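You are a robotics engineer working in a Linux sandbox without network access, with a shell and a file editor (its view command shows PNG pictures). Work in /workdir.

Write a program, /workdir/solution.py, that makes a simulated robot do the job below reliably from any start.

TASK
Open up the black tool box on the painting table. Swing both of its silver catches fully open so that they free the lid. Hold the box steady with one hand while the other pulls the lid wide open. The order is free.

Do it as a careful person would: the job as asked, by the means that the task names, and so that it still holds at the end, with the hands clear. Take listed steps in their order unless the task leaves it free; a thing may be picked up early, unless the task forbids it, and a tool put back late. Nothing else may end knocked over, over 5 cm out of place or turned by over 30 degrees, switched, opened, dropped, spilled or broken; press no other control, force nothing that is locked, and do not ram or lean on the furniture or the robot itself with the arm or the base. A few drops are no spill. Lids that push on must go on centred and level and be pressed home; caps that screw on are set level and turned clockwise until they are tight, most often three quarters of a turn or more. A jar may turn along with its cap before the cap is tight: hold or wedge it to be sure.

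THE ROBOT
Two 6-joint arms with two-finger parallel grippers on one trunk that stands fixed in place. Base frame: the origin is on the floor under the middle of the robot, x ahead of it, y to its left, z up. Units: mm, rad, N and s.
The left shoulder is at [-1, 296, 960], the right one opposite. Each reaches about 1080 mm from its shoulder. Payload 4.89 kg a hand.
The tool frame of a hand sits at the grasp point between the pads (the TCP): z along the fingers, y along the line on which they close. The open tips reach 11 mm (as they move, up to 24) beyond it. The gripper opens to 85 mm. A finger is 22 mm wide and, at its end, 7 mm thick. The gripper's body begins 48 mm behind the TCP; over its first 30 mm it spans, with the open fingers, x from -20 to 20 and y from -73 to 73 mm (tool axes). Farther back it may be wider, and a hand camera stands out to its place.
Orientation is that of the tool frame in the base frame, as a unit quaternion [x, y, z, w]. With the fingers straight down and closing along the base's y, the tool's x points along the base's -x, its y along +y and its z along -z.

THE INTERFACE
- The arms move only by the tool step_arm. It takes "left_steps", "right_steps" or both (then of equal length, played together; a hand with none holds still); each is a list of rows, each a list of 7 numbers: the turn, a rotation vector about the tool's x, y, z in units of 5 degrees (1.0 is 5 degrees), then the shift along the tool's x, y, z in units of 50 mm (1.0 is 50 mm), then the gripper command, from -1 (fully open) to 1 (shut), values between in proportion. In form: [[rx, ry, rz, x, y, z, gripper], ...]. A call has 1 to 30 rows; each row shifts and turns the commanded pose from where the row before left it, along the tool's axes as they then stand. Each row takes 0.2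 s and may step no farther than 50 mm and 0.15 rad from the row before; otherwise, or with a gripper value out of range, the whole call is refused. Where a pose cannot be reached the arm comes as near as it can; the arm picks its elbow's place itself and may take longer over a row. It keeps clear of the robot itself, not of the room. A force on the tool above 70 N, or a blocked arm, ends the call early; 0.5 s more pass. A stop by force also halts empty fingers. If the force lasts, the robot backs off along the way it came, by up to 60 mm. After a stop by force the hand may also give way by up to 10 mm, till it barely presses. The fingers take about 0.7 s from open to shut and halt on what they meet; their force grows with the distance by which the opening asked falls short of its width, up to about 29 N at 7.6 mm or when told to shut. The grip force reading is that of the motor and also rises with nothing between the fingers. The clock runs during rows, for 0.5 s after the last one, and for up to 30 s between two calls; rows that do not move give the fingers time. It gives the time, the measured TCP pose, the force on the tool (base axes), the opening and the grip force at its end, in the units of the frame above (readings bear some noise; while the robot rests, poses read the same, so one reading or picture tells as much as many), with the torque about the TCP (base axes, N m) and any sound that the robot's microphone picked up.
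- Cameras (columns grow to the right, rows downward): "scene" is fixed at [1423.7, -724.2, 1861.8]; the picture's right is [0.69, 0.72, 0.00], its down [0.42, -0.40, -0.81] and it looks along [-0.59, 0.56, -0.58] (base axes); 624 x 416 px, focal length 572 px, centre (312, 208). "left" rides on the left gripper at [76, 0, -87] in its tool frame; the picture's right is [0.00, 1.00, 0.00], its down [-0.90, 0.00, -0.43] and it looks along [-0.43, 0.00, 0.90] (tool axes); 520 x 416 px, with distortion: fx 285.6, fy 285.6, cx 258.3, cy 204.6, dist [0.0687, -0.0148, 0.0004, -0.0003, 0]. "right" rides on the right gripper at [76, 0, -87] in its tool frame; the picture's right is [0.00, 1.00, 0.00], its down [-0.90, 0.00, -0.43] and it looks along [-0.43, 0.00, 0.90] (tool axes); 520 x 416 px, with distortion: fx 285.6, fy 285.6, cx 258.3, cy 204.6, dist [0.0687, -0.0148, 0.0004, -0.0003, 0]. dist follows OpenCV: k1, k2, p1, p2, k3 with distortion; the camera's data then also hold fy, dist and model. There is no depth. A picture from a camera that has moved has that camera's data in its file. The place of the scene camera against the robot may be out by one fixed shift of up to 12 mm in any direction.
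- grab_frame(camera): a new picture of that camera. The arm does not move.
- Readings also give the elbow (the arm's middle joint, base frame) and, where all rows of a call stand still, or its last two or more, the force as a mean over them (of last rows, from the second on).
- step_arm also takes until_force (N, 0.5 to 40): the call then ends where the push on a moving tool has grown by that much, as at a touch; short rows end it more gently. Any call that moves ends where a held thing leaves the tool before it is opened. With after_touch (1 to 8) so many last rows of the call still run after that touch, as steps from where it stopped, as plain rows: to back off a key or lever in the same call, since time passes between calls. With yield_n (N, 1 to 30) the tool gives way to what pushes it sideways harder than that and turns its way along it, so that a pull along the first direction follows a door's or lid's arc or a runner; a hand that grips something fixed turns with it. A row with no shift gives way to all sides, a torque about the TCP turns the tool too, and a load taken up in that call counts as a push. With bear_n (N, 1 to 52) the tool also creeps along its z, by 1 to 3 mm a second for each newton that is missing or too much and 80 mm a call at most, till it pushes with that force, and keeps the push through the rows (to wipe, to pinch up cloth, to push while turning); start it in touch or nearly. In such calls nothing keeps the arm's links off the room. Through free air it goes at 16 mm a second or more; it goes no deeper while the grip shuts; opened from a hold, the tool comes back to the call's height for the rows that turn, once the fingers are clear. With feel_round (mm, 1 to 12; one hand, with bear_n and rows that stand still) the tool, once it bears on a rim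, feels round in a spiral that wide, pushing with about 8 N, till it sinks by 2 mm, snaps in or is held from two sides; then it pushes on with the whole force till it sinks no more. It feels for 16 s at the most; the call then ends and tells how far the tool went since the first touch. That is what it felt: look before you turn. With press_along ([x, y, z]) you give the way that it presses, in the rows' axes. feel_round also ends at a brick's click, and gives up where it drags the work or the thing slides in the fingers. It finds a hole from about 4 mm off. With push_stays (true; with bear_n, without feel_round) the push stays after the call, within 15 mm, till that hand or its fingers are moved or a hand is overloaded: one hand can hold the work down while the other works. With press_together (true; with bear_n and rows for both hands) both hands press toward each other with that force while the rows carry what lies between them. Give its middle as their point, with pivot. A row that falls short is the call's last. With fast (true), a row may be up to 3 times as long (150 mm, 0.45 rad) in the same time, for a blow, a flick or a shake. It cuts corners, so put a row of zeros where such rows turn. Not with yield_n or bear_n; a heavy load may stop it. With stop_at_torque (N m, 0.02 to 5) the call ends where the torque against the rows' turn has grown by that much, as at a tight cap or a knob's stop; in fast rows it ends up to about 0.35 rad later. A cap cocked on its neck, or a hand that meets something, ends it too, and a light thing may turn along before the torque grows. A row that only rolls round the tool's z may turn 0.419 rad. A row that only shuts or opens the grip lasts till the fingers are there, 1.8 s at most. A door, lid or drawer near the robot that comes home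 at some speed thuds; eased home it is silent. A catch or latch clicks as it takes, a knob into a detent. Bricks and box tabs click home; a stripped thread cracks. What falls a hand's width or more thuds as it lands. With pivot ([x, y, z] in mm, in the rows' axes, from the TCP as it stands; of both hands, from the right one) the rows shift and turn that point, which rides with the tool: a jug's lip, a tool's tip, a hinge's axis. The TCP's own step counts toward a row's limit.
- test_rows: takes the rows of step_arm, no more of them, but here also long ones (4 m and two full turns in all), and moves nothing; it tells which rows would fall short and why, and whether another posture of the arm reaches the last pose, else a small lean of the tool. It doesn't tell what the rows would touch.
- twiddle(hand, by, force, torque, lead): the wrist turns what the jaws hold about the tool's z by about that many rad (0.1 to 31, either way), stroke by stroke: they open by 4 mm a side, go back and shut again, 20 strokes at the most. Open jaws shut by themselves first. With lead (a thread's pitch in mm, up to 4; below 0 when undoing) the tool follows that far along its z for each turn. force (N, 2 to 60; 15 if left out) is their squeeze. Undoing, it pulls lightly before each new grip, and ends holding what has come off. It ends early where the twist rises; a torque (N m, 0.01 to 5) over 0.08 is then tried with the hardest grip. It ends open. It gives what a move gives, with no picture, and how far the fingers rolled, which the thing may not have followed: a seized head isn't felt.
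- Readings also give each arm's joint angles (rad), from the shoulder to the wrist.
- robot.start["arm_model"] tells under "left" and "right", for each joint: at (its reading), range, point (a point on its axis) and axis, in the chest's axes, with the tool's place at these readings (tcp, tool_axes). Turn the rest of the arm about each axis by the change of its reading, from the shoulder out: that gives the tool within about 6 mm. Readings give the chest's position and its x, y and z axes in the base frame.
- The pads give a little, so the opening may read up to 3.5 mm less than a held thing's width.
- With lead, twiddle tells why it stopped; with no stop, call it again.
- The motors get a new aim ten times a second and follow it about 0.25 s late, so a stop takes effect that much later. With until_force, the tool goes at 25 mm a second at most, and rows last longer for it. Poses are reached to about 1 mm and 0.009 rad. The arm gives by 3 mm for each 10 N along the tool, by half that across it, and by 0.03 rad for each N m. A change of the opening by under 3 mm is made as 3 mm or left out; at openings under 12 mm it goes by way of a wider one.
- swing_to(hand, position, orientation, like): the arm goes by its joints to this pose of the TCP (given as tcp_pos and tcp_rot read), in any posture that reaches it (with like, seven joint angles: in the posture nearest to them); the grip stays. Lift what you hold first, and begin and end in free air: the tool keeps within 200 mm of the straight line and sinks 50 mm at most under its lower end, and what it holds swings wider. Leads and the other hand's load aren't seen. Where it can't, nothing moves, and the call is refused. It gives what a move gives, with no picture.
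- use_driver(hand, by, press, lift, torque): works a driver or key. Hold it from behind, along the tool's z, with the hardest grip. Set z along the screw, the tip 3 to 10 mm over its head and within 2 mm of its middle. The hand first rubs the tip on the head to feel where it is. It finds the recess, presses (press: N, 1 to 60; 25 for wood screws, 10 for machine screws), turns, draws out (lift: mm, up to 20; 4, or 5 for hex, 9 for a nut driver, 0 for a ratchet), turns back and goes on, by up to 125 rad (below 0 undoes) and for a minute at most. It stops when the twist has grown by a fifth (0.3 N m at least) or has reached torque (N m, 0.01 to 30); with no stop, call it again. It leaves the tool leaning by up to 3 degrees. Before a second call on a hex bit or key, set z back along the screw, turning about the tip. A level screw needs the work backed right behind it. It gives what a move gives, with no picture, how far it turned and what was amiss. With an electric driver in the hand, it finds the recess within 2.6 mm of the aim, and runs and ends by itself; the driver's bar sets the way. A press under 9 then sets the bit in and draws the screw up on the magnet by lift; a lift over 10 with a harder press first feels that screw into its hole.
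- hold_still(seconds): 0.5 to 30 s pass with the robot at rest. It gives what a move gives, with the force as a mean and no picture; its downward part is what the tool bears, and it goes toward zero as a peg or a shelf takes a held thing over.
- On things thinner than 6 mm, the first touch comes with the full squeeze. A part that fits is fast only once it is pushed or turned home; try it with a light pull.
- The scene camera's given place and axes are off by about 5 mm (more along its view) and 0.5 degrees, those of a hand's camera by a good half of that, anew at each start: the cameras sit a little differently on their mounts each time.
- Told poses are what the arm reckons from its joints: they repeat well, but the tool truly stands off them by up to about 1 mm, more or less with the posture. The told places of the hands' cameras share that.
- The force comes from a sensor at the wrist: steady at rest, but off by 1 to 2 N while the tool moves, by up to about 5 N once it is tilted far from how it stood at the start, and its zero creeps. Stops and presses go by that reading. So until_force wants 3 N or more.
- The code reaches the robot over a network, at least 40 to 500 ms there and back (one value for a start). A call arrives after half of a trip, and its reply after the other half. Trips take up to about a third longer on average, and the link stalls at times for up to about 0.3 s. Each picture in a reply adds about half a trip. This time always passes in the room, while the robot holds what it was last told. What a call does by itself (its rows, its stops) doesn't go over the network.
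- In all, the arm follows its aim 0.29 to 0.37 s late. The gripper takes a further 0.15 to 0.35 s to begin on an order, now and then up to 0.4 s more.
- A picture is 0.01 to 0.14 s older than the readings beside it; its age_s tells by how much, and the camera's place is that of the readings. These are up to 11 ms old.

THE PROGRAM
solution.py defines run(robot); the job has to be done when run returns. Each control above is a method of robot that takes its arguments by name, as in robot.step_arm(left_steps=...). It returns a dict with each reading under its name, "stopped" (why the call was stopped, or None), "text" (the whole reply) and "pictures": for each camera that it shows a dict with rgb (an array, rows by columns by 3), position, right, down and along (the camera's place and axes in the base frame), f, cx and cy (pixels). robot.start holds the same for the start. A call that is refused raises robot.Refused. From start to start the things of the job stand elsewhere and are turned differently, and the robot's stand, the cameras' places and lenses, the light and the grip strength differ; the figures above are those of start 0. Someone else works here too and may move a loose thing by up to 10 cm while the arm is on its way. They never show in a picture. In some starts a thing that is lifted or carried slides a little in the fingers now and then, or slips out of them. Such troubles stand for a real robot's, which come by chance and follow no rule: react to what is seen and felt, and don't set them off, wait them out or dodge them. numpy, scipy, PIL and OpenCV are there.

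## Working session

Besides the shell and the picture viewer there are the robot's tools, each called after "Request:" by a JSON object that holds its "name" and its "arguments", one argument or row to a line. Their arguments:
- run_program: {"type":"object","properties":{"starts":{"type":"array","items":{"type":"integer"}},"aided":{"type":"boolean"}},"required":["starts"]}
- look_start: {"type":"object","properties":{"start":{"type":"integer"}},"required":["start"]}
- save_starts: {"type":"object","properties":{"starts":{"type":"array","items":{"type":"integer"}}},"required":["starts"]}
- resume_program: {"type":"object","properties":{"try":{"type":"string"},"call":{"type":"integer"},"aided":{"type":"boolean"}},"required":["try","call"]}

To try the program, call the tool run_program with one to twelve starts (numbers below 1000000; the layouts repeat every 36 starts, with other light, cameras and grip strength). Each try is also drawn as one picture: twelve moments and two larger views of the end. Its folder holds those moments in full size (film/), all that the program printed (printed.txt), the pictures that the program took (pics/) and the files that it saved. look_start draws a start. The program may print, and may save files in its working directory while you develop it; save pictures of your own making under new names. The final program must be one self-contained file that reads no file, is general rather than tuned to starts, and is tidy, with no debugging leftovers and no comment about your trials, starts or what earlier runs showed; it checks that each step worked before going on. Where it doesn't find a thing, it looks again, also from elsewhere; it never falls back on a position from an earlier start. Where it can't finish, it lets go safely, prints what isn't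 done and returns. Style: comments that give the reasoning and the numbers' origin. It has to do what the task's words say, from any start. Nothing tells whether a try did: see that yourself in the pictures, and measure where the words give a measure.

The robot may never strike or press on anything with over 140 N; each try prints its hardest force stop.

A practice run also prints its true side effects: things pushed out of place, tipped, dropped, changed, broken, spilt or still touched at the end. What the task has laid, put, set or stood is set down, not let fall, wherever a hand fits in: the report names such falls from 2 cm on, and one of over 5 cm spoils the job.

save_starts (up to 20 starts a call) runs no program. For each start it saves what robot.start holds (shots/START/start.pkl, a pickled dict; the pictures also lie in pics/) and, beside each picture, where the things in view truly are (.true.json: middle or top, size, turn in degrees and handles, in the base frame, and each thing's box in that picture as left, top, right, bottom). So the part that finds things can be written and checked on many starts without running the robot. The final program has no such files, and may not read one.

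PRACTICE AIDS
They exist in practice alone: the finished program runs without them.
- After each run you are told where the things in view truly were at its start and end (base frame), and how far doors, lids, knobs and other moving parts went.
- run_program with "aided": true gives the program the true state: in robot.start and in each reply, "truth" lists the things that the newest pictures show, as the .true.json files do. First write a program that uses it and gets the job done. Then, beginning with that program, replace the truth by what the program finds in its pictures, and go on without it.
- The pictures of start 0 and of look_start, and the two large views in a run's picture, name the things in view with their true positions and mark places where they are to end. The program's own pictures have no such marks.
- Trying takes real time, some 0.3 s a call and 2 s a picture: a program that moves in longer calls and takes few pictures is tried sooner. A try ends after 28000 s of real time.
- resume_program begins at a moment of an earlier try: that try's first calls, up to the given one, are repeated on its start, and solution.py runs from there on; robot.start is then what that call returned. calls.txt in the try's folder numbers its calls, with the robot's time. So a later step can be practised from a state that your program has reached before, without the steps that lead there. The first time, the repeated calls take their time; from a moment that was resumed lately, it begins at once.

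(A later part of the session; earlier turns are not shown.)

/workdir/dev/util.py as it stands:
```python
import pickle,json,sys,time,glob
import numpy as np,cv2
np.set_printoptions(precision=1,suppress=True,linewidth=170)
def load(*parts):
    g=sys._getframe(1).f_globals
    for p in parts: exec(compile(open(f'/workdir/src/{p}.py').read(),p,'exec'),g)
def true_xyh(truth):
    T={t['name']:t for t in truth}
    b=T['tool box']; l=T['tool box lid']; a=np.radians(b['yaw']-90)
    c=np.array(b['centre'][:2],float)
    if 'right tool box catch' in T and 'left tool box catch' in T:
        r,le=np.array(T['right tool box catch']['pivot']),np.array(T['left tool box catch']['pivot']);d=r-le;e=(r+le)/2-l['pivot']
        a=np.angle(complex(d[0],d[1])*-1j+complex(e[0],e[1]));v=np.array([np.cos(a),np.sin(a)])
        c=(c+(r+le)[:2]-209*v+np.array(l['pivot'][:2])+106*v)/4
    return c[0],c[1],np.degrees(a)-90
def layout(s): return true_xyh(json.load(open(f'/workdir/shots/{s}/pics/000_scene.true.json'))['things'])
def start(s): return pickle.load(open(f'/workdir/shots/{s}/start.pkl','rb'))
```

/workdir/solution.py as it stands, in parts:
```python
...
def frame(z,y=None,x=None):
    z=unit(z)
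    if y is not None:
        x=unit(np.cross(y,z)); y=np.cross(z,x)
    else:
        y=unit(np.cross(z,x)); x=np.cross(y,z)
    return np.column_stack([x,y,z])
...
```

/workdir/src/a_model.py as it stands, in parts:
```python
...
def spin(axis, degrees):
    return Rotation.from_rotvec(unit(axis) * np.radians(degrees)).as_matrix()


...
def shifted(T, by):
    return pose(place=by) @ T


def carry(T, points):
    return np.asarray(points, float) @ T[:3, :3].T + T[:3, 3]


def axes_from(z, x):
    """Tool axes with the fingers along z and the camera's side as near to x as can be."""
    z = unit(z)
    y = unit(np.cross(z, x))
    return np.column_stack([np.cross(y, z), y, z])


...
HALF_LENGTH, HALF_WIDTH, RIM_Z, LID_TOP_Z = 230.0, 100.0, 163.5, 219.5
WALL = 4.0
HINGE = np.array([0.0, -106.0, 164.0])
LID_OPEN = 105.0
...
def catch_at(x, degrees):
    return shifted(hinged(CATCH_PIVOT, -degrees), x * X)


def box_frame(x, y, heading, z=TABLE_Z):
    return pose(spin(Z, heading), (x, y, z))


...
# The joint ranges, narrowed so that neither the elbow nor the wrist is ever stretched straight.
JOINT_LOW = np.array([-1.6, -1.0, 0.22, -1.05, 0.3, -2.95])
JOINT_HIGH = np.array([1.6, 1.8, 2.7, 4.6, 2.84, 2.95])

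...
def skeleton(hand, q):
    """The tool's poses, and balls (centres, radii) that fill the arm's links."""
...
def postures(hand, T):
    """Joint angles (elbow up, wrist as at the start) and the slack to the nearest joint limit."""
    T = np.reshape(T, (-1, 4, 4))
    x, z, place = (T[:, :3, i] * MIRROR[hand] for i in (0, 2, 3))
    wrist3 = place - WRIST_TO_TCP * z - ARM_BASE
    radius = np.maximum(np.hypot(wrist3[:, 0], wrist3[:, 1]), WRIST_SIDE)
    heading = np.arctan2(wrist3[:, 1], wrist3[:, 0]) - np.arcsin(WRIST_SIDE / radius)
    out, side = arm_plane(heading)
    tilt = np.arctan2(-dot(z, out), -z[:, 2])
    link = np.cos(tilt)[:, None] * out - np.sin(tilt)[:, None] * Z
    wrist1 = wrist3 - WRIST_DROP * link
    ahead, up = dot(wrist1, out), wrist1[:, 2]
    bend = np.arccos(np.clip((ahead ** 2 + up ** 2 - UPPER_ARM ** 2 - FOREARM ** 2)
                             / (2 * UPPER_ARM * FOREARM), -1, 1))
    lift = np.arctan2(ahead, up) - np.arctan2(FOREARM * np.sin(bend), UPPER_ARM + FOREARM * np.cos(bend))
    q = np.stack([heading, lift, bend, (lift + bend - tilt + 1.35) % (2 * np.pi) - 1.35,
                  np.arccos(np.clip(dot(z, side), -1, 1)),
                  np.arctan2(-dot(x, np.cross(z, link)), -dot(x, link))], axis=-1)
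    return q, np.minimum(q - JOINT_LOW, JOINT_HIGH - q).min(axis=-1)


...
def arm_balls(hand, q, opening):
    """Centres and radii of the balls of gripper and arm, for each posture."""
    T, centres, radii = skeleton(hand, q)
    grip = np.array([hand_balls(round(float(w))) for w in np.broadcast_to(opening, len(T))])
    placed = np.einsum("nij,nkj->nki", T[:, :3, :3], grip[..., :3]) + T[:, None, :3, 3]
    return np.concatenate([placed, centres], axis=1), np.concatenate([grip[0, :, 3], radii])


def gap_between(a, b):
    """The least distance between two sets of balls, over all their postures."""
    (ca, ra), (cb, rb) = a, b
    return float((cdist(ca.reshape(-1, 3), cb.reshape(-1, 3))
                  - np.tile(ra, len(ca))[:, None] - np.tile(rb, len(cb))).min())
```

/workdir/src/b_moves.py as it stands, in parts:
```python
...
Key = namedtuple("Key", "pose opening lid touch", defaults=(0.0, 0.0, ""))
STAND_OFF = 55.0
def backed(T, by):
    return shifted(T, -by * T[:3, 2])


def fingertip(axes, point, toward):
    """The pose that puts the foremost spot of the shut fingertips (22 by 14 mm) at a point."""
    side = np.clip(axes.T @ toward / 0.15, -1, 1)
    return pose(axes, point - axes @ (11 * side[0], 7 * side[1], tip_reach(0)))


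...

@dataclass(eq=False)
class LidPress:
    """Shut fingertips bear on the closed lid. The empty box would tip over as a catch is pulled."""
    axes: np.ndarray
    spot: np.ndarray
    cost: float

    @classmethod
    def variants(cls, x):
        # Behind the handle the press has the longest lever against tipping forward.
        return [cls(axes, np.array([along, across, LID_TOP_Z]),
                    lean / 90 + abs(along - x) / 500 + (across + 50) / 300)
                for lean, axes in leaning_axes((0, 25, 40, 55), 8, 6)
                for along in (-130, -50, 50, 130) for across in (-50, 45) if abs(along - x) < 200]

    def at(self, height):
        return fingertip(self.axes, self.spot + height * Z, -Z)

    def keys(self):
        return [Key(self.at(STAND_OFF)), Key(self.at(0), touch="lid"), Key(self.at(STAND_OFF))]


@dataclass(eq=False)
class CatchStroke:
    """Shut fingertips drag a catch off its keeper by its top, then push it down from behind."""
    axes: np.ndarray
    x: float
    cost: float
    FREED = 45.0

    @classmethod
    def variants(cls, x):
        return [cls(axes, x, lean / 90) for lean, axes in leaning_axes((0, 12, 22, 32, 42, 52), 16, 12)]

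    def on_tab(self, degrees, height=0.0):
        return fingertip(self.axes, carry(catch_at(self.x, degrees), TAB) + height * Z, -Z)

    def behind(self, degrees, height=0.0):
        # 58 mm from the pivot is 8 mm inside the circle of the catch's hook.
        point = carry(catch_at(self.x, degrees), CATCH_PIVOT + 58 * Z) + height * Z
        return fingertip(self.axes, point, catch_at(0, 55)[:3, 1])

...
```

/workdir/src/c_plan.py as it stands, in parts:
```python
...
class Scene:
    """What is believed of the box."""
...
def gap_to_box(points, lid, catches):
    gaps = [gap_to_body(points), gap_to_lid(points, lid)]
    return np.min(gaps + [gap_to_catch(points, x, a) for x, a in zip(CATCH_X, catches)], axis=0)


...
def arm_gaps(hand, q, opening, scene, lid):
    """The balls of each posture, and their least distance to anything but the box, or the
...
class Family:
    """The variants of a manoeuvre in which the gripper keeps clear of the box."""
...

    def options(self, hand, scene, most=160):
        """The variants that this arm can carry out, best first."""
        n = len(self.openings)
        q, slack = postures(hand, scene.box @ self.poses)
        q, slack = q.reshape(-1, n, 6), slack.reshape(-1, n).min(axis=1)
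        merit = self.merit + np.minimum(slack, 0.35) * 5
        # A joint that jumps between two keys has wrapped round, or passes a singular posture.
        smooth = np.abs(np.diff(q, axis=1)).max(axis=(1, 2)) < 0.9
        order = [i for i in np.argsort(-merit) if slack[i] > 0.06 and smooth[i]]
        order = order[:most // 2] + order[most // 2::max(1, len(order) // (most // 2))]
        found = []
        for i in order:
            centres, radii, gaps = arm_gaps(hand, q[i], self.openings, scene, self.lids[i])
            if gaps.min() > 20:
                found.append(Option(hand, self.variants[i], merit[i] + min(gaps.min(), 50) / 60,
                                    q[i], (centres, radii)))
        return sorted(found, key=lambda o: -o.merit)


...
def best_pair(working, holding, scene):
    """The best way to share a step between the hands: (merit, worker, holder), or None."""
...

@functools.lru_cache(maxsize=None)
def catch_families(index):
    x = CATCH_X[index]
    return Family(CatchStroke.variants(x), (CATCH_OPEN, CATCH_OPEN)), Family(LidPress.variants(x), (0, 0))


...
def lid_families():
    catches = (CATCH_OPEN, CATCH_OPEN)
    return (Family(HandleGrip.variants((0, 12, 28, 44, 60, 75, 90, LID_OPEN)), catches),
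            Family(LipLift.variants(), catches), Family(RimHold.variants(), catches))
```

```bash
cd /workdir; python3 - <<'E'
s=open('src/a_model.py').read()
s=s.replace("[-1.6, -1.0, 0.22, -1.05, 0.3, -2.95]","[-1.6, -1.0, 0.24, -1.14, 0.24, -3.05]").replace("[1.6, 1.8, 2.7, 4.6, 2.84, 2.95]","[1.6, 1.8, 2.7, 4.75, 2.9, 3.05]")
s=s.replace("+ 1.35) % (2 * np.pi) - 1.35","+ 1.34) % (2 * np.pi) - 1.34")
open('src/a_model.py','w').write(s)
s=open('src/c_plan.py').read()
s=s.replace("slack[i] > 0.06","slack[i] > 0.05")
s=s.replace("Family(RimHold.variants(), catches))","Family(RimHold.variants(), catches),\n            Family(WallBrace.variants(), catches))")
open('src/c_plan.py','w').write(s)
s=open('src/b_moves.py').read()
a=s.index("@dataclass(eq=False)\nclass RimHold"); b=s.index("@dataclass(eq=False)\nclass HandleGrip")
s=s[:a]+'''@dataclass(eq=False)
class WallBrace:
    """Shut fingertips brace a wall of the body, which is too wide for the jaws."""
    axes: np.ndarray
    spot: np.ndarray
    inward: np.ndarray
    ajar: float
    cost: float

    @staticmethod
    def approaches(spots, yaws):
        for (place, inward), yaw, dip, roll in itertools.product(spots, yaws, (8, 16, 26, 36), (0, 90, 180, 270)):
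            z = spin(Z, yaw) @ inward * np.cos(np.radians(dip)) - Z * np.sin(np.radians(dip))
            yield (axes_from(z, Z) @ spin(Z, roll), np.array([*place, RIM_Z]), inward,
                   abs(yaw) / 100 + abs(dip - 16) / 50 + 0.4 * bool(roll))

    @classmethod
    def variants(cls):
        spots = [((s * HALF_LENGTH, y), -s * X) for s in (1, -1) for y in (-20, -70)]
        return [cls(axes, spot, inward, LID_OPEN, cost)
                for axes, spot, inward, cost in cls.approaches(spots, range(-66, 67, 11))]

    def at_wall(self, depth):
        # 14 mm under the rim the wall stands at its full width, and the lid passes the fingers.
        return fingertip(self.axes, self.spot - 14 * Z + depth * self.inward, self.inward)

    def keys(self):
        return [Key(self.at_wall(-STAND_OFF)), *(Key(self.at_wall(0), lid=a, touch="body") for a in (0, 35, 70, 105)),
                Key(self.at_wall(-STAND_OFF), lid=LID_OPEN)]


class RimHold(WallBrace):
    """The fingertips brace a wall till the lid stands ajar, then bear down on the bare rim."""

    @classmethod
    def variants(cls):
        spots = [((s * HALF_LENGTH, y), -s * X) for s in (1, -1) for y in (72, 35, -5)]
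        spots += [((s * 195, HALF_WIDTH), -Y) for s in (1, -1)]
        found = []
        for (axes, spot, inward, cost), gap in itertools.product(cls.approaches(spots, range(-56, 57, 14)), (44, 60)):
            ajar = np.degrees(np.arctan2(gap, spot[1] - HINGE[1]))
            found.append(cls(axes, spot, inward, ajar, cost + ajar / 12))
        return found

    def on_rim(self, height, depth=0.0):
        # The fingers cross the rim's inner edge 13 mm behind their tips.
        return backed(fingertip(self.axes, self.spot + (WALL + depth) * self.inward + height * Z, -Z), -13)

    def keys(self):
        return [Key(self.at_wall(-STAND_OFF)), Key(self.at_wall(0), touch="body"),
                Key(self.on_rim(6, -30), lid=self.ajar), Key(self.on_rim(6), lid=self.ajar, touch="body"),
                Key(self.on_rim(0), lid=self.ajar, touch="body"),
                Key(self.on_rim(25, -STAND_OFF - 20), lid=LID_OPEN)]


'''+s[b:]
open('src/b_moves.py','w').write(s)
E
cat > dev/t.py <<'E'
from util import *
load('0_head','a_model','b_moves','c_plan')
H,F,R,W=lid_families()
def tr(x,y,h):
    sc=Scene(box_frame(x,y,h),0,(70,70))
    for n,a,b in (('HR',H,R),('FR',F,R),('HW',H,W),('FW',F,W)):
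        if best_pair(a,b,sc): return n
    return '--'
for s in range(36):
    x,y,h=layout(s)
    print(f"{s:2} {x:4.0f} {y:4.0f} {(h+270)%360-180:4.0f}",[tr(x+dx,y+dy,h) for dx,dy in ((0,0),(80,0),(-80,0),(0,80),(0,-80))],flush=True)
E
time python3 dev/t.py
```

```text
 0  851  -37   -3 ['HR', '--', 'HR', 'HR', 'HR']
 1  850 -175   -5 ['HR', '--', 'HR', 'HR', 'HR']
 2  796  -21   43 ['HR', '--', 'HR', '--', 'HR']
 3  856  190 -152 ['FR', 'FR', 'FR', 'FR', 'FR']
 4  764  -32   91 ['HR', 'HR', 'HR', 'HR', 'HR']
 5  746  232   71 ['--', '--', 'HR', '--', 'HR']
 6  758 -122   10 ['HR', 'HR', 'HR', 'HR', 'HR']
 7  883   -6  147 ['FR', '--', 'FR', '--', 'FR']
 8  784 -132  144 ['--', 'FR', 'FR', 'FR', 'FR']
 9  854  264 -136 ['FR', '--', 'FR', 'FR', '--']
10  731   18 -142 ['FR', 'FR', 'FR', 'FR', 'FR']
11  836   80  -73 ['HR', 'HR', 'HR', 'HR', 'HR']
12  717  236    2 ['HR', 'HR', 'HR', 'HR', 'HR']
13  817   18   35 ['HW', '--', 'HW', '--', 'HR']
14  789   67    4 ['HR', 'HR', 'HR', 'HR', 'HR']
15  788  -32   91 ['HR', 'HR', 'HR', 'HR', 'HR']
16  774   47  136 ['FR', 'FR', 'FR', 'FR', 'FR']
17  785  -76   77 ['HR', 'HR', 'HR', 'HR', 'HR']
18  777 -113  -50 ['--', '--', 'HR', 'HR', '--']
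19  889  166  -24 ['HW', '--', 'HR', 'HR', 'HW']
20  752  -54   21 ['HW', 'HW', 'HR', 'HR', 'HW']
21  768  103 -144 ['FR', '--', 'FR', 'FR', 'FR']
22  768  274  115 ['FR', 'FR', 'HR', 'FR', 'FR']
23  665 -236 -180 ['FR', 'FR', 'FR', 'FR', 'FR']
24  848  -42 -133 ['FR', '--', 'FR', '--', 'FR']
25  775  338 -100 ['HR', '--', 'HR', 'HR', 'HR']
26  844  -78  -82 ['HR', 'HR', 'HR', 'HR', 'HR']
27  843   97  -86 ['HR', 'HR', 'HR', 'HR', 'HR']
28  827 -168 -174 ['FR', 'FR', 'FR', 'FR', 'FR']
29  804  -66  170 ['FR', 'FR', 'FR', 'FR', 'FR']
30  792  -82  -65 ['HR', '--', 'HR', 'HR', '--']
31  854 -167   37 ['HR', '--', 'HR', '--', 'HR']
32  815  158  -61 ['HR', 'HR', 'HR', 'HR', 'HR']
33  806 -326  173 ['FR', 'FR', 'FR', 'FR', 'FR']
34  754  203  -77 ['HR', 'HR', 'HR', 'HR', 'HR']
35  747  191  136 ['FR', 'FR', 'FR', 'FR', 'FR']
real	0m52.032s
user	0m51.916s
sys	0m0.220s
```

```bash
cd /workdir; python3 - <<'E'
s=open('src/c_plan.py').read()
a=s.index("    def options("); b=s.index("@functools.lru_cache(maxsize=None)\ndef catch_families")
s=s[:a]+'''    def options(self, hand, scene):
        """The variants that this arm can carry out, best first."""
        n = len(self.openings)
        q, slack = postures(hand, scene.box @ self.poses)
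        q, slack = q.reshape(-1, n, 6), slack.reshape(-1, n).min(axis=1)
        # A joint that jumps between two keys has wrapped round, or passes a singular posture.
        smooth = np.abs(np.diff(q, axis=1)).max(axis=(1, 2)) < 0.9
        kept = np.flatnonzero(smooth & (slack > 0.05))
        if not len(kept):
            return []
        centres, radii, gaps = arm_gaps(hand, q[kept].reshape(-1, 6), np.tile(self.openings, len(kept)),
                                        scene, self.lids[kept])
        found = [Option(hand, self.variants[i], self.merit[i] + min(slack[i], 0.35) * 5 + min(gap, 50) / 60,
                        q[i], (balls, radii))
                 for i, balls, gap in zip(kept, centres.reshape(len(kept), n, -1, 3), gaps.reshape(-1, n).min(axis=1))
                 if gap > 20]
        return sorted(found, key=lambda o: -o.merit)


Option = namedtuple("Option", "hand how merit q balls")
Plan = namedtuple("Plan", "merit worker holder")


def best_pair(working, holding, scene):
    """The best way to share a step between the hands, or None."""
    best = None
    for hand in HANDS:
        workers = working.options(hand, scene)
        holders = holding.options(OTHER[hand], scene) if workers else []
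        if not holders:
            continue
        radii = holders[0].balls[1][::2]
        rough = np.array([b.balls[0][1, ::2] for b in holders]).reshape(-1, 3)
        for a in workers:
            if best and a.merit + holders[0].merit <= best.merit:
                break
            # A quick test with a part of the balls spares the full one for most pairs.
            gaps = np.min([(cdist(rough, c[::2]) - radii).min(axis=1) for c in a.balls[0][1::3]], axis=0)
            for i in np.flatnonzero((gaps.reshape(len(holders), -1) - radii).min(axis=1) > 35)[:25]:
                b = holders[i]
                if best and a.merit + b.merit <= best.merit:
                    break
                gap = gap_between(a.balls, b.balls)
                merit = a.merit + b.merit - max(70 - gap, 0) / 50
                if gap > 35 and (best is None or merit > best.merit):
                    best = Plan(merit, a, b)
    return best


def route(hand, start, goal, opening, scene, other):
    """Postures that lead from start to goal, clear of everything and of the other arm's balls."""
    def gaps(q):
        centres, radii, gap = arm_gaps(hand, q, opening, scene, scene.lid)
        gripper = carry(np.linalg.inv(scene.box), centres[:, GRIPPER])
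        to_box = gap_to_box(gripper, scene.lid, scene.catches) - radii[GRIPPER]
        to_other = (cdist(centres.reshape(-1, 3), other[0][0]) - other[1]).min(axis=1).reshape(len(q), -1) - radii
        return np.min([gap, to_box.min(axis=1), to_other.min(axis=1) - 15], axis=0)

    def line(a, b):
        return np.linspace(a, b, int(np.abs(b - a).max() / 0.04) + 2)

    at_start, at_goal = gaps(np.array([start, goal])) - 3
    rng = np.random.default_rng(0)
    for attempt in range(600):
        # Straight at first, then by way of one or two postures farther and farther off that line.
        shares = np.sort(rng.uniform(0, 1, (min(attempt, 1 + attempt % 2), 1)), axis=0)
        stops = start + shares * (goal - start) + rng.normal(0, min(0.15 + attempt / 250, 0.8), (len(shares), 6))
        stops = [start, *np.clip(stops, JOINT_LOW + 0.1, JOINT_HIGH - 0.1), goal]
        q = np.concatenate([line(a, b) for a, b in zip(stops, stops[1:])])
        # 45 mm is wanted, less only near an end that lies nearer to something.
        wanted = np.minimum(at_start + 40 * np.abs(q - start).max(axis=1), at_goal + 40 * np.abs(q - goal).max(axis=1))
        wanted = np.minimum(wanted, 45 if attempt < 300 else 25)
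        if np.all(gaps(q[::5]) >= wanted[::5]) and np.all(gaps(q) >= wanted):
            return q
    return None


'''+s[b:]
open('src/c_plan.py','w').write(s)
E
cat > src/d_arms.py <<'E'


# --------------------------------------------------------------------------------------
# The robot's calls, in terms of poses in the base frame.
# --------------------------------------------------------------------------------------
class Setback(Exception):
    """A step didn't go as planned. The hands draw back, and the step is tried anew."""


class Arms:
    def __init__(self, robot):
        self.robot, self.reading = robot, robot.start
        self.opening = {hand: self.width(hand) for hand in HANDS}
        self.aim = {}

    def pose(self, hand):
        return pose(Rotation.from_quat(self.reading[hand + "_tcp_rot"]).as_matrix(), self.reading[hand + "_tcp_pos"])

    def joints(self, hand):
        return np.delete(self.reading[hand + "_joint angles"], 2)

    def force(self, hand):
        return np.array(self.reading[hand + "_contact_force"])

    def width(self, hand):
        return self.reading[hand + "_grip_width"]

    def balls(self, hand):
        return arm_balls(hand, self.joints(hand), self.width(hand))

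    def move(self, ways, step=40.0, loaded=False, **options):
        """Lead hands through their (pose, opening) lists together; tell whether they weren't stopped.

        Rows count from the commanded pose. That is the measured one unless the hand bears a load
        and has given way under it; then it is the aim of the move before.
        """
        at = {hand: self.aim[hand] if loaded else self.pose(hand) for hand in ways}
        rows = {hand: [] for hand in ways}
        for targets in zip(*ways.values()):
            legs = {hand: (Rotation.from_matrix(at[hand][:3, :3].T @ T[:3, :3]).as_rotvec(), T[:3, 3] - at[hand][:3, 3])
                    for hand, (T, _) in zip(ways, targets)}
            n = int(max(max(np.linalg.norm(turn) / 0.12, np.linalg.norm(shift) / step)
                        for turn, shift in legs.values())) + 1
            for hand, (T, opening) in zip(ways, targets):
                turn, shift = legs[hand]
                for i in range(n):
                    axes = at[hand][:3, :3] @ Rotation.from_rotvec(turn * i / n).as_matrix()
                    rows[hand].append([*(np.degrees(turn) / 5 / n).tolist(), *(axes.T @ shift / 50 / n).tolist(),
                                       float(np.clip(1 - opening / 42.5, -1, 1))])
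                at[hand], self.opening[hand] = T, opening
        self.aim.update(at)
        for i in range(0, max(map(len, rows.values())), 30):
            self.reading = self.robot.step_arm(**{hand + "_steps": r[i:i + 30] for hand, r in rows.items()}, **options)
            if self.reading["stopped"]:
                return False
        return True

    def go(self, hand, poses, opening=None, **options):
        opening = self.opening[hand] if opening is None else opening
        return self.move({hand: [(T, opening) for T in poses]}, **options)

    def grip(self, hand, opening, loaded=False):
        self.go(hand, [self.aim[hand] if loaded else self.pose(hand)] * 4, opening, loaded=loaded)

    def bear(self, hand, toward, newtons, then=(), **options):
        """Push with a set force, for two seconds on the spot and then through the given poses."""
        T = self.pose(hand)
        return self.go(hand, [T] * 10 + list(then), bear_n=float(newtons),
                       press_along=(T[:3, :3].T @ toward).tolist(), **options)

    def travel(self, hand, goal, opening, scene):
        """Go through free air to a posture."""
        widest = max(opening, self.width(hand))
        q = route(hand, self.joints(hand), goal, widest, scene, self.balls(OTHER[hand]))
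        if q is None:
            raise Setback(f"no free way for the {hand} arm")
        poses = skeleton(hand, np.vstack([q[2:-1:2], goal]))[0]
        if not self.go(hand, poses, opening, step=48) or np.abs(self.joints(hand) - goal).max() > 0.15:
            raise Setback(f"the {hand} arm didn't arrive")
E
cat > dev/build.py <<'E'
import sys
parts=sys.argv[1:]
open('/workdir/solution.py','w').write(''.join(open(f'/workdir/{"dev" if p.startswith("x") else "src"}/{p}.py').read() for p in parts))
E
cat > dev/x_aided.py <<'E'

np.set_printoptions(precision=1,suppress=True,linewidth=170)
def true_xyh(truth):
    T={t['name']:t for t in truth}
    b=T['tool box']; l=T['tool box lid']; a=np.radians(b['yaw']-90)
    c=np.array(b['centre'][:2],float)
    if 'right tool box catch' in T and 'left tool box catch' in T:
        r,le=np.array(T['right tool box catch']['pivot']),np.array(T['left tool box catch']['pivot']);d=r-le;e=(r+le)/2-l['pivot']
        a=np.angle(complex(d[0],d[1])*-1j+complex(e[0],e[1]));v=np.array([np.cos(a),np.sin(a)])
        c=(c+(r+le)[:2]-209*v+np.array(l['pivot'][:2])+106*v)/4
    return c[0],c[1],np.degrees(a)-90
def truth(robot,scene=None):
    t=robot.grab_frame(camera='scene')['truth']; T={x['name']:x for x in t}
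    s=[T.get(n,{}).get('now') for n in ('left tool box catch','right tool box catch','tool box lid')]
    xyh=true_xyh(t)
    if scene: scene.box=box_frame(*xyh)
    return f"TRUE {np.array(xyh)} {s} tilt {T['tool box']['tilt']}"
def rep(arms,scene,h,tag):
    Bi=np.linalg.inv(scene.box);L=arms.reading
    print(' ',h[0],tag,(Bi@arms.pose(h))[:3,3],'F',Bi[:3,:3]@arms.force(h),'w',L[h+'_grip_width'],[l[:70] for l in L['text'].split('\n') if not l.startswith(('left_','right_','chest','time')) and 'joints allow' not in l] or '')
PARK=np.array([-0.25,-0.15,1.05,0.9,1.571,0.0])
E
cat > dev/x_catch.py <<'E'
def run(robot):
    arms=Arms(robot); scene=Scene(box_frame(*true_xyh(robot.start['truth'])))
    for h in HANDS: arms.travel(h,PARK,0,scene)
    for i in (0,1):
        plan=best_pair(*catch_families(i),scene)
        if not plan: print('no plan',i); continue
        _,w,o=plan; B=scene.box
        print('catch',i,w.hand,'z',w.how.axes[:,2],'x',w.how.axes[:,0],'holder',o.how.spot)
        arms.travel(o.hand,o.q[0],0,scene); arms.travel(w.hand,w.q[0],0,scene)
        arms.go(o.hand,[B@o.how.at(4)],step=15); arms.bear(o.hand,-Z,40,push_stays=True); rep(arms,scene,o.hand,'press')
        h=w.hand; s=w.how
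        arms.go(h,[B@s.on_tab(0,4)],step=15)
        arms.bear(h,-Z,24,then=[B@s.on_tab(a,4) for a in np.arange(3,46,3)]); rep(arms,scene,h,'pop %s'%s.on_tab(45)[:3,3]); print(truth(robot))
        arms.go(h,[shifted(arms.pose(h),30*Z),B@s.behind(37,30)],step=15)
        ok=arms.go(h,[B@s.behind(37)],step=5,until_force=8); rep(arms,scene,h,'behind')
        arms.go(h,[B@s.behind(a) for a in range(40,59,3)]); rep(arms,scene,h,'58')
        arms.bear(h,B[:3,:3]@catch_at(0,68)[:3,1],16); rep(arms,scene,h,'stop %s'%s.behind(75)[:3,3]); rep(arms,scene,o.hand,'holder')
        arms.go(h,[shifted(arms.pose(h),30*Z),B@s.keys()[-1].pose],step=15)
        arms.go(o.hand,[B@o.how.at(STAND_OFF)],step=15)
        print(truth(robot,scene))
        scene.catches=tuple(70 if j==i else c for j,c in enumerate(scene.catches))
        arms.travel(w.hand,PARK,0,scene);arms.travel(o.hand,PARK,0,scene)
E
python3 dev/build.py 0_head a_model b_moves c_plan d_arms x_aided x_catch; time python3 dev/t.py | grep -e '--'
```

```text
 0  851  -37   -3 ['HR', '--', 'HR', 'HR', 'HR']
 1  850 -175   -5 ['HR', '--', 'HR', 'HR', 'HR']
 2  796  -21   43 ['HR', '--', 'HR', '--', 'HR']
 5  746  232   71 ['--', '--', 'HR', '--', 'HR']
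 7  883   -6  147 ['FR', '--', 'FR', '--', 'FR']
 9  854  264 -136 ['FR', '--', 'FR', 'FR', '--']
13  817   18   35 ['HW', '--', 'HW', '--', 'HR']
18  777 -113  -50 ['--', '--', 'HR', 'HR', '--']
19  889  166  -24 ['HW', '--', 'HR', 'HR', 'HW']
24  848  -42 -133 ['FR', '--', 'FR', '--', 'FR']
25  775  338 -100 ['HR', '--', 'HR', 'HR', 'HR']
30  792  -82  -65 ['HR', '--', 'HR', 'HR', '--']
31  854 -167   37 ['HR', '--', 'HR', '--', 'HR']
real	0m39.468s
user	0m38.567s
sys	0m0.978s
```

Request:
{"name": "run_program", "arguments": {
  "starts": [29,27,12],
  "aided": true
}}

```text
start 29: the program ran to its end; ended at 95 s after 34 calls; force stops 0; side effects: none; picture: runs/015_start29/film.png
truly, at the start (base frame, mm): left tool box catch middle [716.0, 81.0, 1046.0], turned to 0.0 degrees (shut 0.0, open 70.0); right tool box catch middle [670.0, -173.0, 1046.0], turned to 0.0 degrees (shut 0.0, open 70.0); tool box middle [804.0, -66.0, 961.0], turned -100.0 degrees; tool box lid middle [801.0, -66.0, 1086.0], turned to -0.0 degrees (shut 0.0, open 105.0)
truly, at the end (base frame, mm): left tool box catch middle [682.0, 85.0, 1019.0], turned to 62.8 degrees (shut 0.0, open 70.0); right tool box catch middle [638.0, -169.0, 1014.0], turned to 70.0 degrees (shut 0.0, open 70.0); tool box middle [801.0, -66.0, 962.0], turned -100.0 degrees; tool box lid middle [798.0, -65.0, 1086.0], turned to -0.0 degrees (shut 0.0, open 105.0)
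truly, parts that move: left tool box catch turns from 0 (shut) to 70 (open) degrees: 0 at the start, 0 to 70 on the way, 62.8 at the end; right tool box catch turns from 0 (shut) to 70 (open) degrees: 0 at the start, 0 to 70 on the way, 70 at the end; tool box lid turns from 0 (shut) to 105 (open) degrees: -0 at the start, -0 to -0 on the way, -0 at the end
catch 0 left z [-0.5 -0.2 -0.8] x [-0.7  0.6  0.3] holder [-130.   -50.   219.5]
  r press [-130.7  -50.1  246.2] F [ 1.7 -2.9 39.9] w 0.0 
  l pop [-128.5  166.   191.8] [-129.1  171.7  186. ] F [ 3.9 23.  15.5] w 0.0 
TRUE [803.6 -66.   79.8] [0.0, 53.2, -0.0] tilt 0
  l behind [-113.5  131.9  194.6] F [-0.1  1.9  0.3] w 0.0 
  l 58 [-112.5  146.6  180.4] F [0.  1.6 0.4] w 0.0 
  l stop [-112.7  153.3  163.9] [-112.   152.1  166.9] F [-2.9 -8.1 15.3] w 0.0 
  r holder [-130.7  -50.1  246.2] F [ 1.8 -2.7 40.2] w 0.0 
TRUE [803.6 -66.   79.8] [0.0, 70.0, -0.0] tilt 0
catch 1 left z [ 0.  0. -1.] x [-0.  1. -0.] holder [-50.  -50.  219.5]
  r press [-50.1 -49.3 246.2] F [-0.5 -4.6 39.3] w 0.0 
  l pop [129.  159.3 189.4] [129.3 165.  193.8] F [ 4.6 20.7 17.3] w 0.0 
TRUE [803.6 -66.   79.8] [48.7, 70.0, -0.0] tilt 0
  l behind [128.7 128.2 199.1] F [0.1 0.3 0.3] w 0.0 
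  l 58 [129.6 142.7 182.7] F [-0.3 -2.8 -0.2] w 0.0 
  l stop [129.  149.5 167.2] [129.6 149.  166.3] F [  0.2 -11.5  13.3] w 0.0 
  r holder [-50.2 -49.2 246.2] F [ 0.1 -4.9 40.8] w 0.0 
TRUE [800.9 -65.8  80.3] [62.8, 70.0, -0.0] tilt 0

start 27: the program ran to its end; ended at 105 s after 34 calls; force stops 0; side effects: none; picture: runs/015_start27/film.png
truly, at the start (base frame, mm): left tool box catch middle [723.0, -25.0, 1046.0], turned to 0.0 degrees (shut 0.0, open 70.0); right tool box catch middle [980.0, -6.0, 1046.0], turned to 0.0 degrees (shut 0.0, open 70.0); tool box middle [843.0, 97.0, 961.0], turned 4.0 degrees; tool box lid middle [843.0, 94.0, 1086.0], turned to -0.0 degrees (shut 0.0, open 105.0)
truly, at the end (base frame, mm): left tool box catch middle [726.0, -56.0, 1014.0], turned to 70.0 degrees (shut 0.0, open 70.0); right tool box catch middle [983.0, -35.0, 1014.0], turned to 70.0 degrees (shut 0.0, open 70.0); tool box middle [843.0, 98.0, 962.0], turned 5.0 degrees; tool box lid middle [843.0, 95.0, 1086.0], turned to -0.0 degrees (shut 0.0, open 105.0)
truly, parts that move: left tool box catch turns from 0 (shut) to 70 (open) degrees: 0 at the start, 0 to 70 on the way, 70 at the end; right tool box catch turns from 0 (shut) to 70 (open) degrees: 0 at the start, 0 to 70 on the way, 70 at the end; tool box lid turns from 0 (shut) to 105 (open) degrees: -0 at the start, -0 to -0 on the way, -0 at the end
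catch 0 right z [-0.7 -0.3 -0.6] x [-0.6  0.7  0.4] holder [-50.  -50.  219.5]
  l press [-48.5 -56.6 242.6] F [-4.9 -0.1 39.9] w 0.0 
  r pop [-120.2  169.5  189.2] [-120.6  178.7  172.9] F [ 3.3 15.7 10.2] w 0.0 
TRUE [ 842.9   97.7 -175.3] [0.0, 61.1, -0.0] tilt 0
  r behind [-110.9  138.9  191.5] F [ 2.8 -0.8  1.4] w 0.0 
  r 58 [-110.2  152.5  176.2] F [ 2.9 -0.5  1.4] w 0.0 
  r stop [-110.4  159.7  160.7] [-109.8  156.5  165.8] F [-2.  -8.6 15.2] w 0.0 
  l holder [-48.2 -57.6 242.9] F [-1.3 -3.4 39.2] w 0.0 
TRUE [ 842.9   97.7 -175.3] [0.0, 70.0, -0.0] tilt 0
catch 1 right z [-0.3 -0.1 -0.9] x [-0.8  0.6  0.2] holder [130.  -50.  219.5]
  l press [129.9 -49.5 242.6] F [ 0.2 -0.7 39. ] w 0.0 
  r pop [125.2 164.2 191.9] [125.2 171.5 186.6] F [ 6.  18.3 13.9] w 0.0 
TRUE [ 842.9   97.7 -175.3] [53.1, 70.0, -0.0] tilt 0
  r behind [141.1 130.4 197.4] F [ 1.7 -0.4  1. ] w 0.0 
  r 58 [141.8 144.9 181.9] F [ 1.1 -0.4  1.4] w 0.0 
  r stop [141.9 151.8 165.7] [142.5 151.3 167.3] F [ 0.3 -7.6 14.9] w 0.0 
  l holder [129.8 -49.6 242.6] F [-0.5 -0.2 38.4] w 0.0 
TRUE [ 842.9   97.7 -175.3] [70.0, 70.0, -0.0] tilt 0

start 12: the program ran to its end; ended at 103 s after 34 calls; force stops 0; side effects: none; picture: runs/015_start12/film.png
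truly, at the start (base frame, mm): left tool box catch middle [833.0, 110.0, 1046.0], turned to 0.0 degrees (shut 0.0, open 70.0); right tool box catch middle [826.0, 368.0, 1046.0], turned to 0.0 degrees (shut 0.0, open 70.0); tool box middle [717.0, 236.0, 961.0], turned 92.0 degrees; tool box lid middle [720.0, 236.0, 1086.0], turned to -0.0 degrees (shut 0.0, open 105.0)
truly, at the end (base frame, mm): left tool box catch middle [863.0, 112.0, 1014.0], turned to 70.0 degrees (shut 0.0, open 70.0); right tool box catch middle [853.0, 370.0, 1014.0], turned to 70.0 degrees (shut 0.0, open 70.0); tool box middle [715.0, 236.0, 962.0], turned 92.0 degrees; tool box lid middle [718.0, 236.0, 1086.0], turned to -0.0 degrees (shut 0.0, open 105.0)
truly, parts that move: left tool box catch turns from 0 (shut) to 70 (open) degrees: 0 at the start, 0 to 70 on the way, 70 at the end; right tool box catch turns from 0 (shut) to 70 (open) degrees: 0 at the start, 0 to 70 on the way, 70 at the end; tool box lid turns from 0 (shut) to 105 (open) degrees: -0 at the start, -0 to -0 on the way, -0 at the end
catch 0 left z [ 0.2  0.1 -1. ] x [ 0.4 -0.9  0. ] holder [ 50.  -50.  219.5]
  r press [ 50.3 -50.5 245.4] F [-4.1  3.7 39. ] w 0.0 
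  l pop [-127.3  160.   190.3] [-128.8  164.6  186.7] F [-2.1 16.2 11.8] w 0.0 
TRUE [715.  235.8 -88. ] [0.0, 53.4, -0.0] tilt 0
  l behind [-130.5  126.2  197. ] F [-0.4 -0.4  1.2] w 0.0 
  l 58 [-131.9  141.1  182.4] F [ 0.3 -0.9  0.9] w 0.0 
  l stop [-131.3  147.7  166.3] [-131.8  145.3  171.8] F [ 0.1 -9.5 13.1] w 0.0 
  r holder [ 50.8 -52.6 245.4] F [-2.3  0.2 38. ] w 0.0 
TRUE [715.  235.8 -88. ] [0.0, 70.0, -0.0] tilt 0
catch 1 left z [ 0.7  0.  -0.7] x [0.6 0.5 0.6] holder [130.  -50.  219.5]
  r press [130.5 -50.6 245.5] F [-1.9  4.  38.8] w 0.0 
  l pop [122.5 158.7 191.9] [121.3 163.2 190.7] F [ 0.8 17.1 16.3] w 0.0 
TRUE [715.  235.8 -88. ] [48.1, 70.0, -0.0] tilt 0
  l behind [121.6 138.8 201.4] F [-0.9 -0.5  1.6] w 0.0 
  l 58 [122.9 152.8 185.4] F [-0.8 -1.   1.7] w 0.0 
  l stop [122.5 160.  169.7] [123.  159.1 170.2] F [-1.5 -9.9 13.1] w 0.0 
  r holder [130.5 -50.8 245.5] F [-2.2  5.5 38.1] w 0.0 
TRUE [715.  235.8 -88. ] [70.0, 70.0, -0.0] tilt 0
```

```bash
cd /workdir; cat > dev/x_lid.py <<'E'
def run(robot):
    arms=Arms(robot); scene=Scene(np.eye(4),0,(70,70)); print(truth(robot,scene))
    H,F,R,W=lid_families()
    plans=[p for p in (best_pair(H,R,scene),best_pair(F,R,scene)) if p]
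    _,w,o=max(plans,key=lambda p:p.merit); B=scene.box; h=w.hand; k=o.hand; s=w.how; r=o.how
    lip=isinstance(s,LipLift)
    print(h,(s.yaw,s.dips,s.roll) if lip else s.grip[:3,2],'holder',r.spot,r.axes[:,2],r.axes[:,0],r.ajar)
    arms.travel(k,o.q[0],0,scene); arms.travel(h,w.q[0],s.keys()[0].opening,scene)
    if lip:
        arms.go(h,[B@s.at(0,-6,80,6)],step=15); arms.go(h,[B@s.at(0,7.5,80,6)],step=3)
        way=lambda a:(B@s.at(a,np.interp(a,(4.5,9),(7.5,28)),s.opening(a)),s.opening(a))
    else:
        arms.go(h,[B@s.at(0,15)],step=15); arms.go(h,[B@s.at(0)],step=4); arms.grip(h,0)
        way=lambda a:(B@s.at(a),0)
    rep(arms,scene,h,'engaged')
    arms.go(k,[B@r.at_wall(-6)],step=15); rep(arms,scene,k,'near'); arms.go(k,[B@r.at_wall(1.5)],step=2); rep(arms,scene,k,'brace'); print(truth(robot))
    A=np.linspace(0,r.ajar,int(r.ajar/1.2))
    arms.move({h:[way(a) for a in A],k:[(B@r.at_wall(1.5+2*a/r.ajar),0) for a in A]},loaded=True)
    rep(arms,scene,h,'ajar');rep(arms,scene,k,'ajar'); print(truth(robot))
    arms.go(k,[B@r.at_wall(-12),B@r.on_rim(6,-30),B@r.on_rim(6)],step=8,loaded=True); rep(arms,scene,k,'over')
    arms.bear(k,-Z,16,push_stays=True); rep(arms,scene,k,'rim %s'%r.on_rim(0)[:3,3]); print(truth(robot))
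    for a0,a1 in ((r.ajar,40),(40,60)):
        arms.move({h:[way(a) for a in np.arange(a1,a0,-2.5)[::-1]]},loaded=True); rep(arms,scene,h,a1); rep(arms,scene,k,''); print(truth(robot))
    if lip:
        way=lambda a:(B@s.at(a,28,11),0)
        arms.move({h:[way(60)]*5},loaded=True); rep(arms,scene,h,'pinch'); print(truth(robot))
    for a0,a1 in ((60,80),(80,95),(95,104)):
        arms.move({h:[way(a) for a in np.arange(a1,a0,-2)[::-1]]},loaded=True); rep(arms,scene,h,a1); rep(arms,scene,k,''); print(truth(robot))
    last=s.keys()[-1]
    arms.grip(h,last.opening,loaded=True); rep(arms,scene,h,'open')
    arms.go(h,[B@last.pose],step=10)
    arms.go(k,[B@r.on_rim(15),B@r.keys()[-1].pose],step=10)
    print(truth(robot,scene)); scene.lid=105
    arms.travel(h,PARK,40,scene);arms.travel(k,PARK,0,scene)
E
python3 dev/build.py 0_head a_model b_moves c_plan d_arms x_aided x_lid
```

```text
(no output)
```

Request:
{"name": "resume_program", "arguments": {
  "try": "runs/015_start29",
  "call": 34,
  "aided": true
}}

```text
start 29: the program ran to its end; ended at 173 s after 34 calls; force stops 0; side effects: none; picture: runs/016_start29/film.png
truly, at the start (base frame, mm): left tool box catch middle [716.0, 81.0, 1046.0], turned to 0.0 degrees (shut 0.0, open 70.0); right tool box catch middle [670.0, -173.0, 1046.0], turned to 0.0 degrees (shut 0.0, open 70.0); tool box middle [804.0, -66.0, 961.0], turned -100.0 degrees; tool box lid middle [801.0, -66.0, 1086.0], turned to -0.0 degrees (shut 0.0, open 105.0)
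truly, at the end (base frame, mm): left tool box catch middle [703.0, 81.0, 1018.0], turned to 63.7 degrees (shut 0.0, open 70.0); right tool box catch middle [660.0, -173.0, 1014.0], turned to 70.0 degrees (shut 0.0, open 70.0); tool box middle [823.0, -69.0, 962.0], turned -99.0 degrees; tool box lid middle [995.0, -98.0, 1139.0], turned to 105.0 degrees (shut 0.0, open 105.0)
truly, parts that move: left tool box catch turns from 0 (shut) to 70 (open) degrees: 0 at the start, 0 to 70 on the way, 63.7 at the end; right tool box catch turns from 0 (shut) to 70 (open) degrees: 0 at the start, 0 to 70 on the way, 70 at the end; tool box lid turns from 0 (shut) to 105 (open) degrees: -0 at the start, -0 to 105 on the way, 105 at the end
TRUE [800.9 -65.8  80.3] [62.8, 70.0, -0.0] tilt 0
right (0, (8, -8, 15), 180) holder [195.  100.  163.5] [ 0.  -0.9 -0.4] [ 1.  0. -0.] 12.05676253383263
  r engaged [-14.3 108.6 199.8] F [-1.4  5.3  0.7] w 81.1 
  l near [195.3 130.6 154.6] F [ 0.8  3.4 -0.8] w 0.0 
  l brace [194.8 123.7 153.4] F [ 0.5  4.4 -1.4] w 0.0 
TRUE [802.6 -66.3  79.9] [62.9, 70.0, -0.0] tilt 0
  r ajar [-14.6  82.1 244.7] F [-0.   2.5 -3. ] w 81.1 
  l ajar [194.9 121.2 153. ] F [-0.2  3.  -0.8] w 0.0 
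TRUE [820.9 -69.3  80.4] [63.0, 70.0, 10.4] tilt 0
  l over [194.8 103.2 180.2] F [ 0.5  2.8 -1.1] w 0.0 
  l rim [195.  103.  174.7] [194.7 103.8 175. ] F [ 1.4  4.  16.7] w 0.0 
TRUE [820.9 -69.3  80.4] [63.1, 70.0, 10.5] tilt 0
  r 40 [-14.7  53.3 318.1] F [-0.6  0.4 -2. ] w 49.2 
  l  [194.7 103.8 175. ] F [ 1.4  3.9 16.7] w 0.0 
TRUE [820.9 -69.3  80.4] [63.2, 70.0, 38.6] tilt 0
  r 60 [-14.8   2.2 349.5] F [ 0.8 -1.3 -3.5] w 25.2 
  l  [194.7 103.8 175. ] F [ 1.4  4.5 16.8] w 0.0 
TRUE [820.9 -69.3  80.4] [63.3, 70.0, 57.5] tilt 0
  r pinch [-14.4   2.  344.8] F [-6.7 -2.8 -0.1] w 13.2 ['the right forearm leant on something, up to 23 N']
TRUE [820.9 -69.   80.5] [63.3, 70.0, 57.9] tilt 0
  r 80 [-14.2 -63.7 372.2] F [0.8 0.9 7.8] w 11.5 ['the right forearm leant on something, up to 22 N']
  l  [194.9 103.5 174.8] F [ 0.7  2.3 16.1] w 0.0 ['the right forearm leant on something, up to 22 N']
TRUE [822.1 -69.2  80.5] [63.4, 70.0, 76.7] tilt 0
  r 95 [ -14.  -116.5  379.2] F [ 2.8 -0.8 15.6] w 10.8 
  l  [194.9 103.5 174.8] F [ 0.5  1.6 16.1] w 0.0 
TRUE [822.1 -69.2  80.5] [63.5, 70.0, 91.2] tilt 0
  r 104 [ -14.  -148.1  376.9] F [ 3.5 -4.5 19.6] w 10.8 
  l  [194.9 103.5 174.8] F [ 0.4  1.8 16. ] w 0.0 
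TRUE [822.1 -69.2  80.5] [63.5, 70.0, 99.9] tilt 0
  r open [ -14.4 -148.5  376.3] F [-0.  -0.3  0.1] w 40.3 
TRUE [822.4 -69.2  80.5] [63.7, 70.0, 105.0] tilt 0
```

Request:
{"name": "resume_program", "arguments": {
  "try": "runs/015_start12",
  "call": 34,
  "aided": true
}}

```text
start 12: the program ran to its end; ended at 182 s after 32 calls; force stops 0; side effects: none; picture: runs/017_start12/film.png
truly, at the start (base frame, mm): left tool box catch middle [833.0, 110.0, 1046.0], turned to 0.0 degrees (shut 0.0, open 70.0); right tool box catch middle [826.0, 368.0, 1046.0], turned to 0.0 degrees (shut 0.0, open 70.0); tool box middle [717.0, 236.0, 961.0], turned 92.0 degrees; tool box lid middle [720.0, 236.0, 1086.0], turned to -0.0 degrees (shut 0.0, open 105.0)
truly, at the end (base frame, mm): left tool box catch middle [863.0, 111.0, 1014.0], turned to 70.0 degrees (shut 0.0, open 70.0); right tool box catch middle [855.0, 369.0, 1014.0], turned to 70.0 degrees (shut 0.0, open 70.0); tool box middle [716.0, 236.0, 962.0], turned 92.0 degrees; tool box lid middle [541.0, 230.0, 1139.0], turned to 105.0 degrees (shut 0.0, open 105.0)
truly, parts that move: left tool box catch turns from 0 (shut) to 70 (open) degrees: 0 at the start, 0 to 70 on the way, 70 at the end; right tool box catch turns from 0 (shut) to 70 (open) degrees: 0 at the start, 0 to 70 on the way, 70 at the end; tool box lid turns from 0 (shut) to 105 (open) degrees: -0 at the start, -0 to 105 on the way, 105 at the end
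TRUE [715.  235.8 -88. ] [70.0, 70.0, -0.0] tilt 0
right [-0.8 -0.1 -0.6] holder [-230.    35.   163.5] [ 1.   0.  -0.3] [0.3 0.  1. ] 17.330884177296145
  r engaged [ 13.2   1.7 246.8] F [-2.2 -1.1  1.9] w 22.3 
  l near [-262.8   34.5  145.9] F [-0.7  0.4  2.2] w 0.0 
  l brace [-256.1   35.6  145.1] F [-3.8 -0.3  2.6] w 0.0 
TRUE [717.  236.4 -88. ] [70.0, 70.0, -0.0] tilt 0
  r ajar [ 14.3 -26.6 273.9] F [  2.4  -0.4 -10.8] w 22.3 
  l ajar [-254.8   35.9  144.8] F [-4.2 -0.7  2.9] w 0.0 
TRUE [716.3 235.2 -88.2] [70.0, 70.0, 16.1] tilt 0
  l over [-233.9   36.1  182.4] F [-1.7 -0.1  2.5] w 0.0 
  l rim [-233.8   35.   177.2] [-234.2   36.2  176.7] F [-2.   2.1 14.9] w 0.0 
TRUE [716.3 235.7 -88.2] [70.0, 70.0, 16.5] tilt 0
  r 40 [ 14.3 -74.7 296.7] F [-3.1  2.8 -7.7] w 22.3 
  l  [-234.2   36.1  176.7] F [-2.   2.2 15.1] w 0.0 
TRUE [716.3 235.7 -88.2] [70.0, 70.0, 38.6] tilt 0
  r 60 [  14.7 -121.7  299.9] F [-3.9  2.8 -3.9] w 22.3 
  l  [-234.1   36.1  176.7] F [-2.   2.2 14.6] w 0.0 
TRUE [716.3 235.7 -88.2] [70.0, 70.0, 58.3] tilt 0
  r 80 [  15.3 -167.5  286.9] F [-2.1 -0.2  1.5] w 22.3 
  l  [-234.1   36.1  176.7] F [-1.4  0.4 14.8] w 0.0 
TRUE [716.3 235.7 -88.2] [70.0, 70.0, 78.3] tilt 0
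  r 95 [  15.4 -197.7  267.1] F [-2.  -2.4  4.5] w 22.3 
  l  [-234.1   36.1  176.7] F [-1.3  0.7 17.2] w 0.0 
TRUE [716.3 235.7 -88.2] [70.0, 70.0, 93.6] tilt 0
  r 104 [  15.4 -212.8  252. ] F [-2.9 -3.7  5.1] w 22.3 
  l  [-234.1   36.1  176.7] F [-1.1  1.  17.1] w 0.0 
TRUE [716.3 235.7 -88.2] [70.0, 70.0, 102.7] tilt 0
  r open [  15.4 -212.8  251.7] F [-1.1 -1.7  0. ] w 46.1 
TRUE [716.3 235.7 -88.2] [70.0, 70.0, 105.0] tilt 0
```

```bash
cd /workdir; ls runs/016_start29/film; tail -22 runs/016_start29/calls.txt | cut -c1-150
```

```text
00_0s.png
01_21s.png
02_33s.png
03_55s.png
04_78s.png
05_95s.png
06_114s.png
07_127s.png
08_140s.png
09_148s.png
10_158s.png
11_173s.png
47 130.2 s step_arm
48 133.0 s step_arm
49 133.2 s grab_frame
50 136.5 s step_arm
51 136.7 s grab_frame
52 139.9 s step_arm
53 140.1 s grab_frame
54 142.0 s step_arm
55 142.2 s grab_frame
56 145.2 s step_arm
57 145.4 s grab_frame
58 147.9 s step_arm
59 148.2 s grab_frame
60 150.1 s step_arm
61 150.3 s grab_frame
62 153.1 s step_arm
63 155.5 s step_arm
64 158.4 s step_arm
65 158.6 s grab_frame
66 164.7 s step_arm
67 171.5 s step_arm
68 172.8 s step_arm
```

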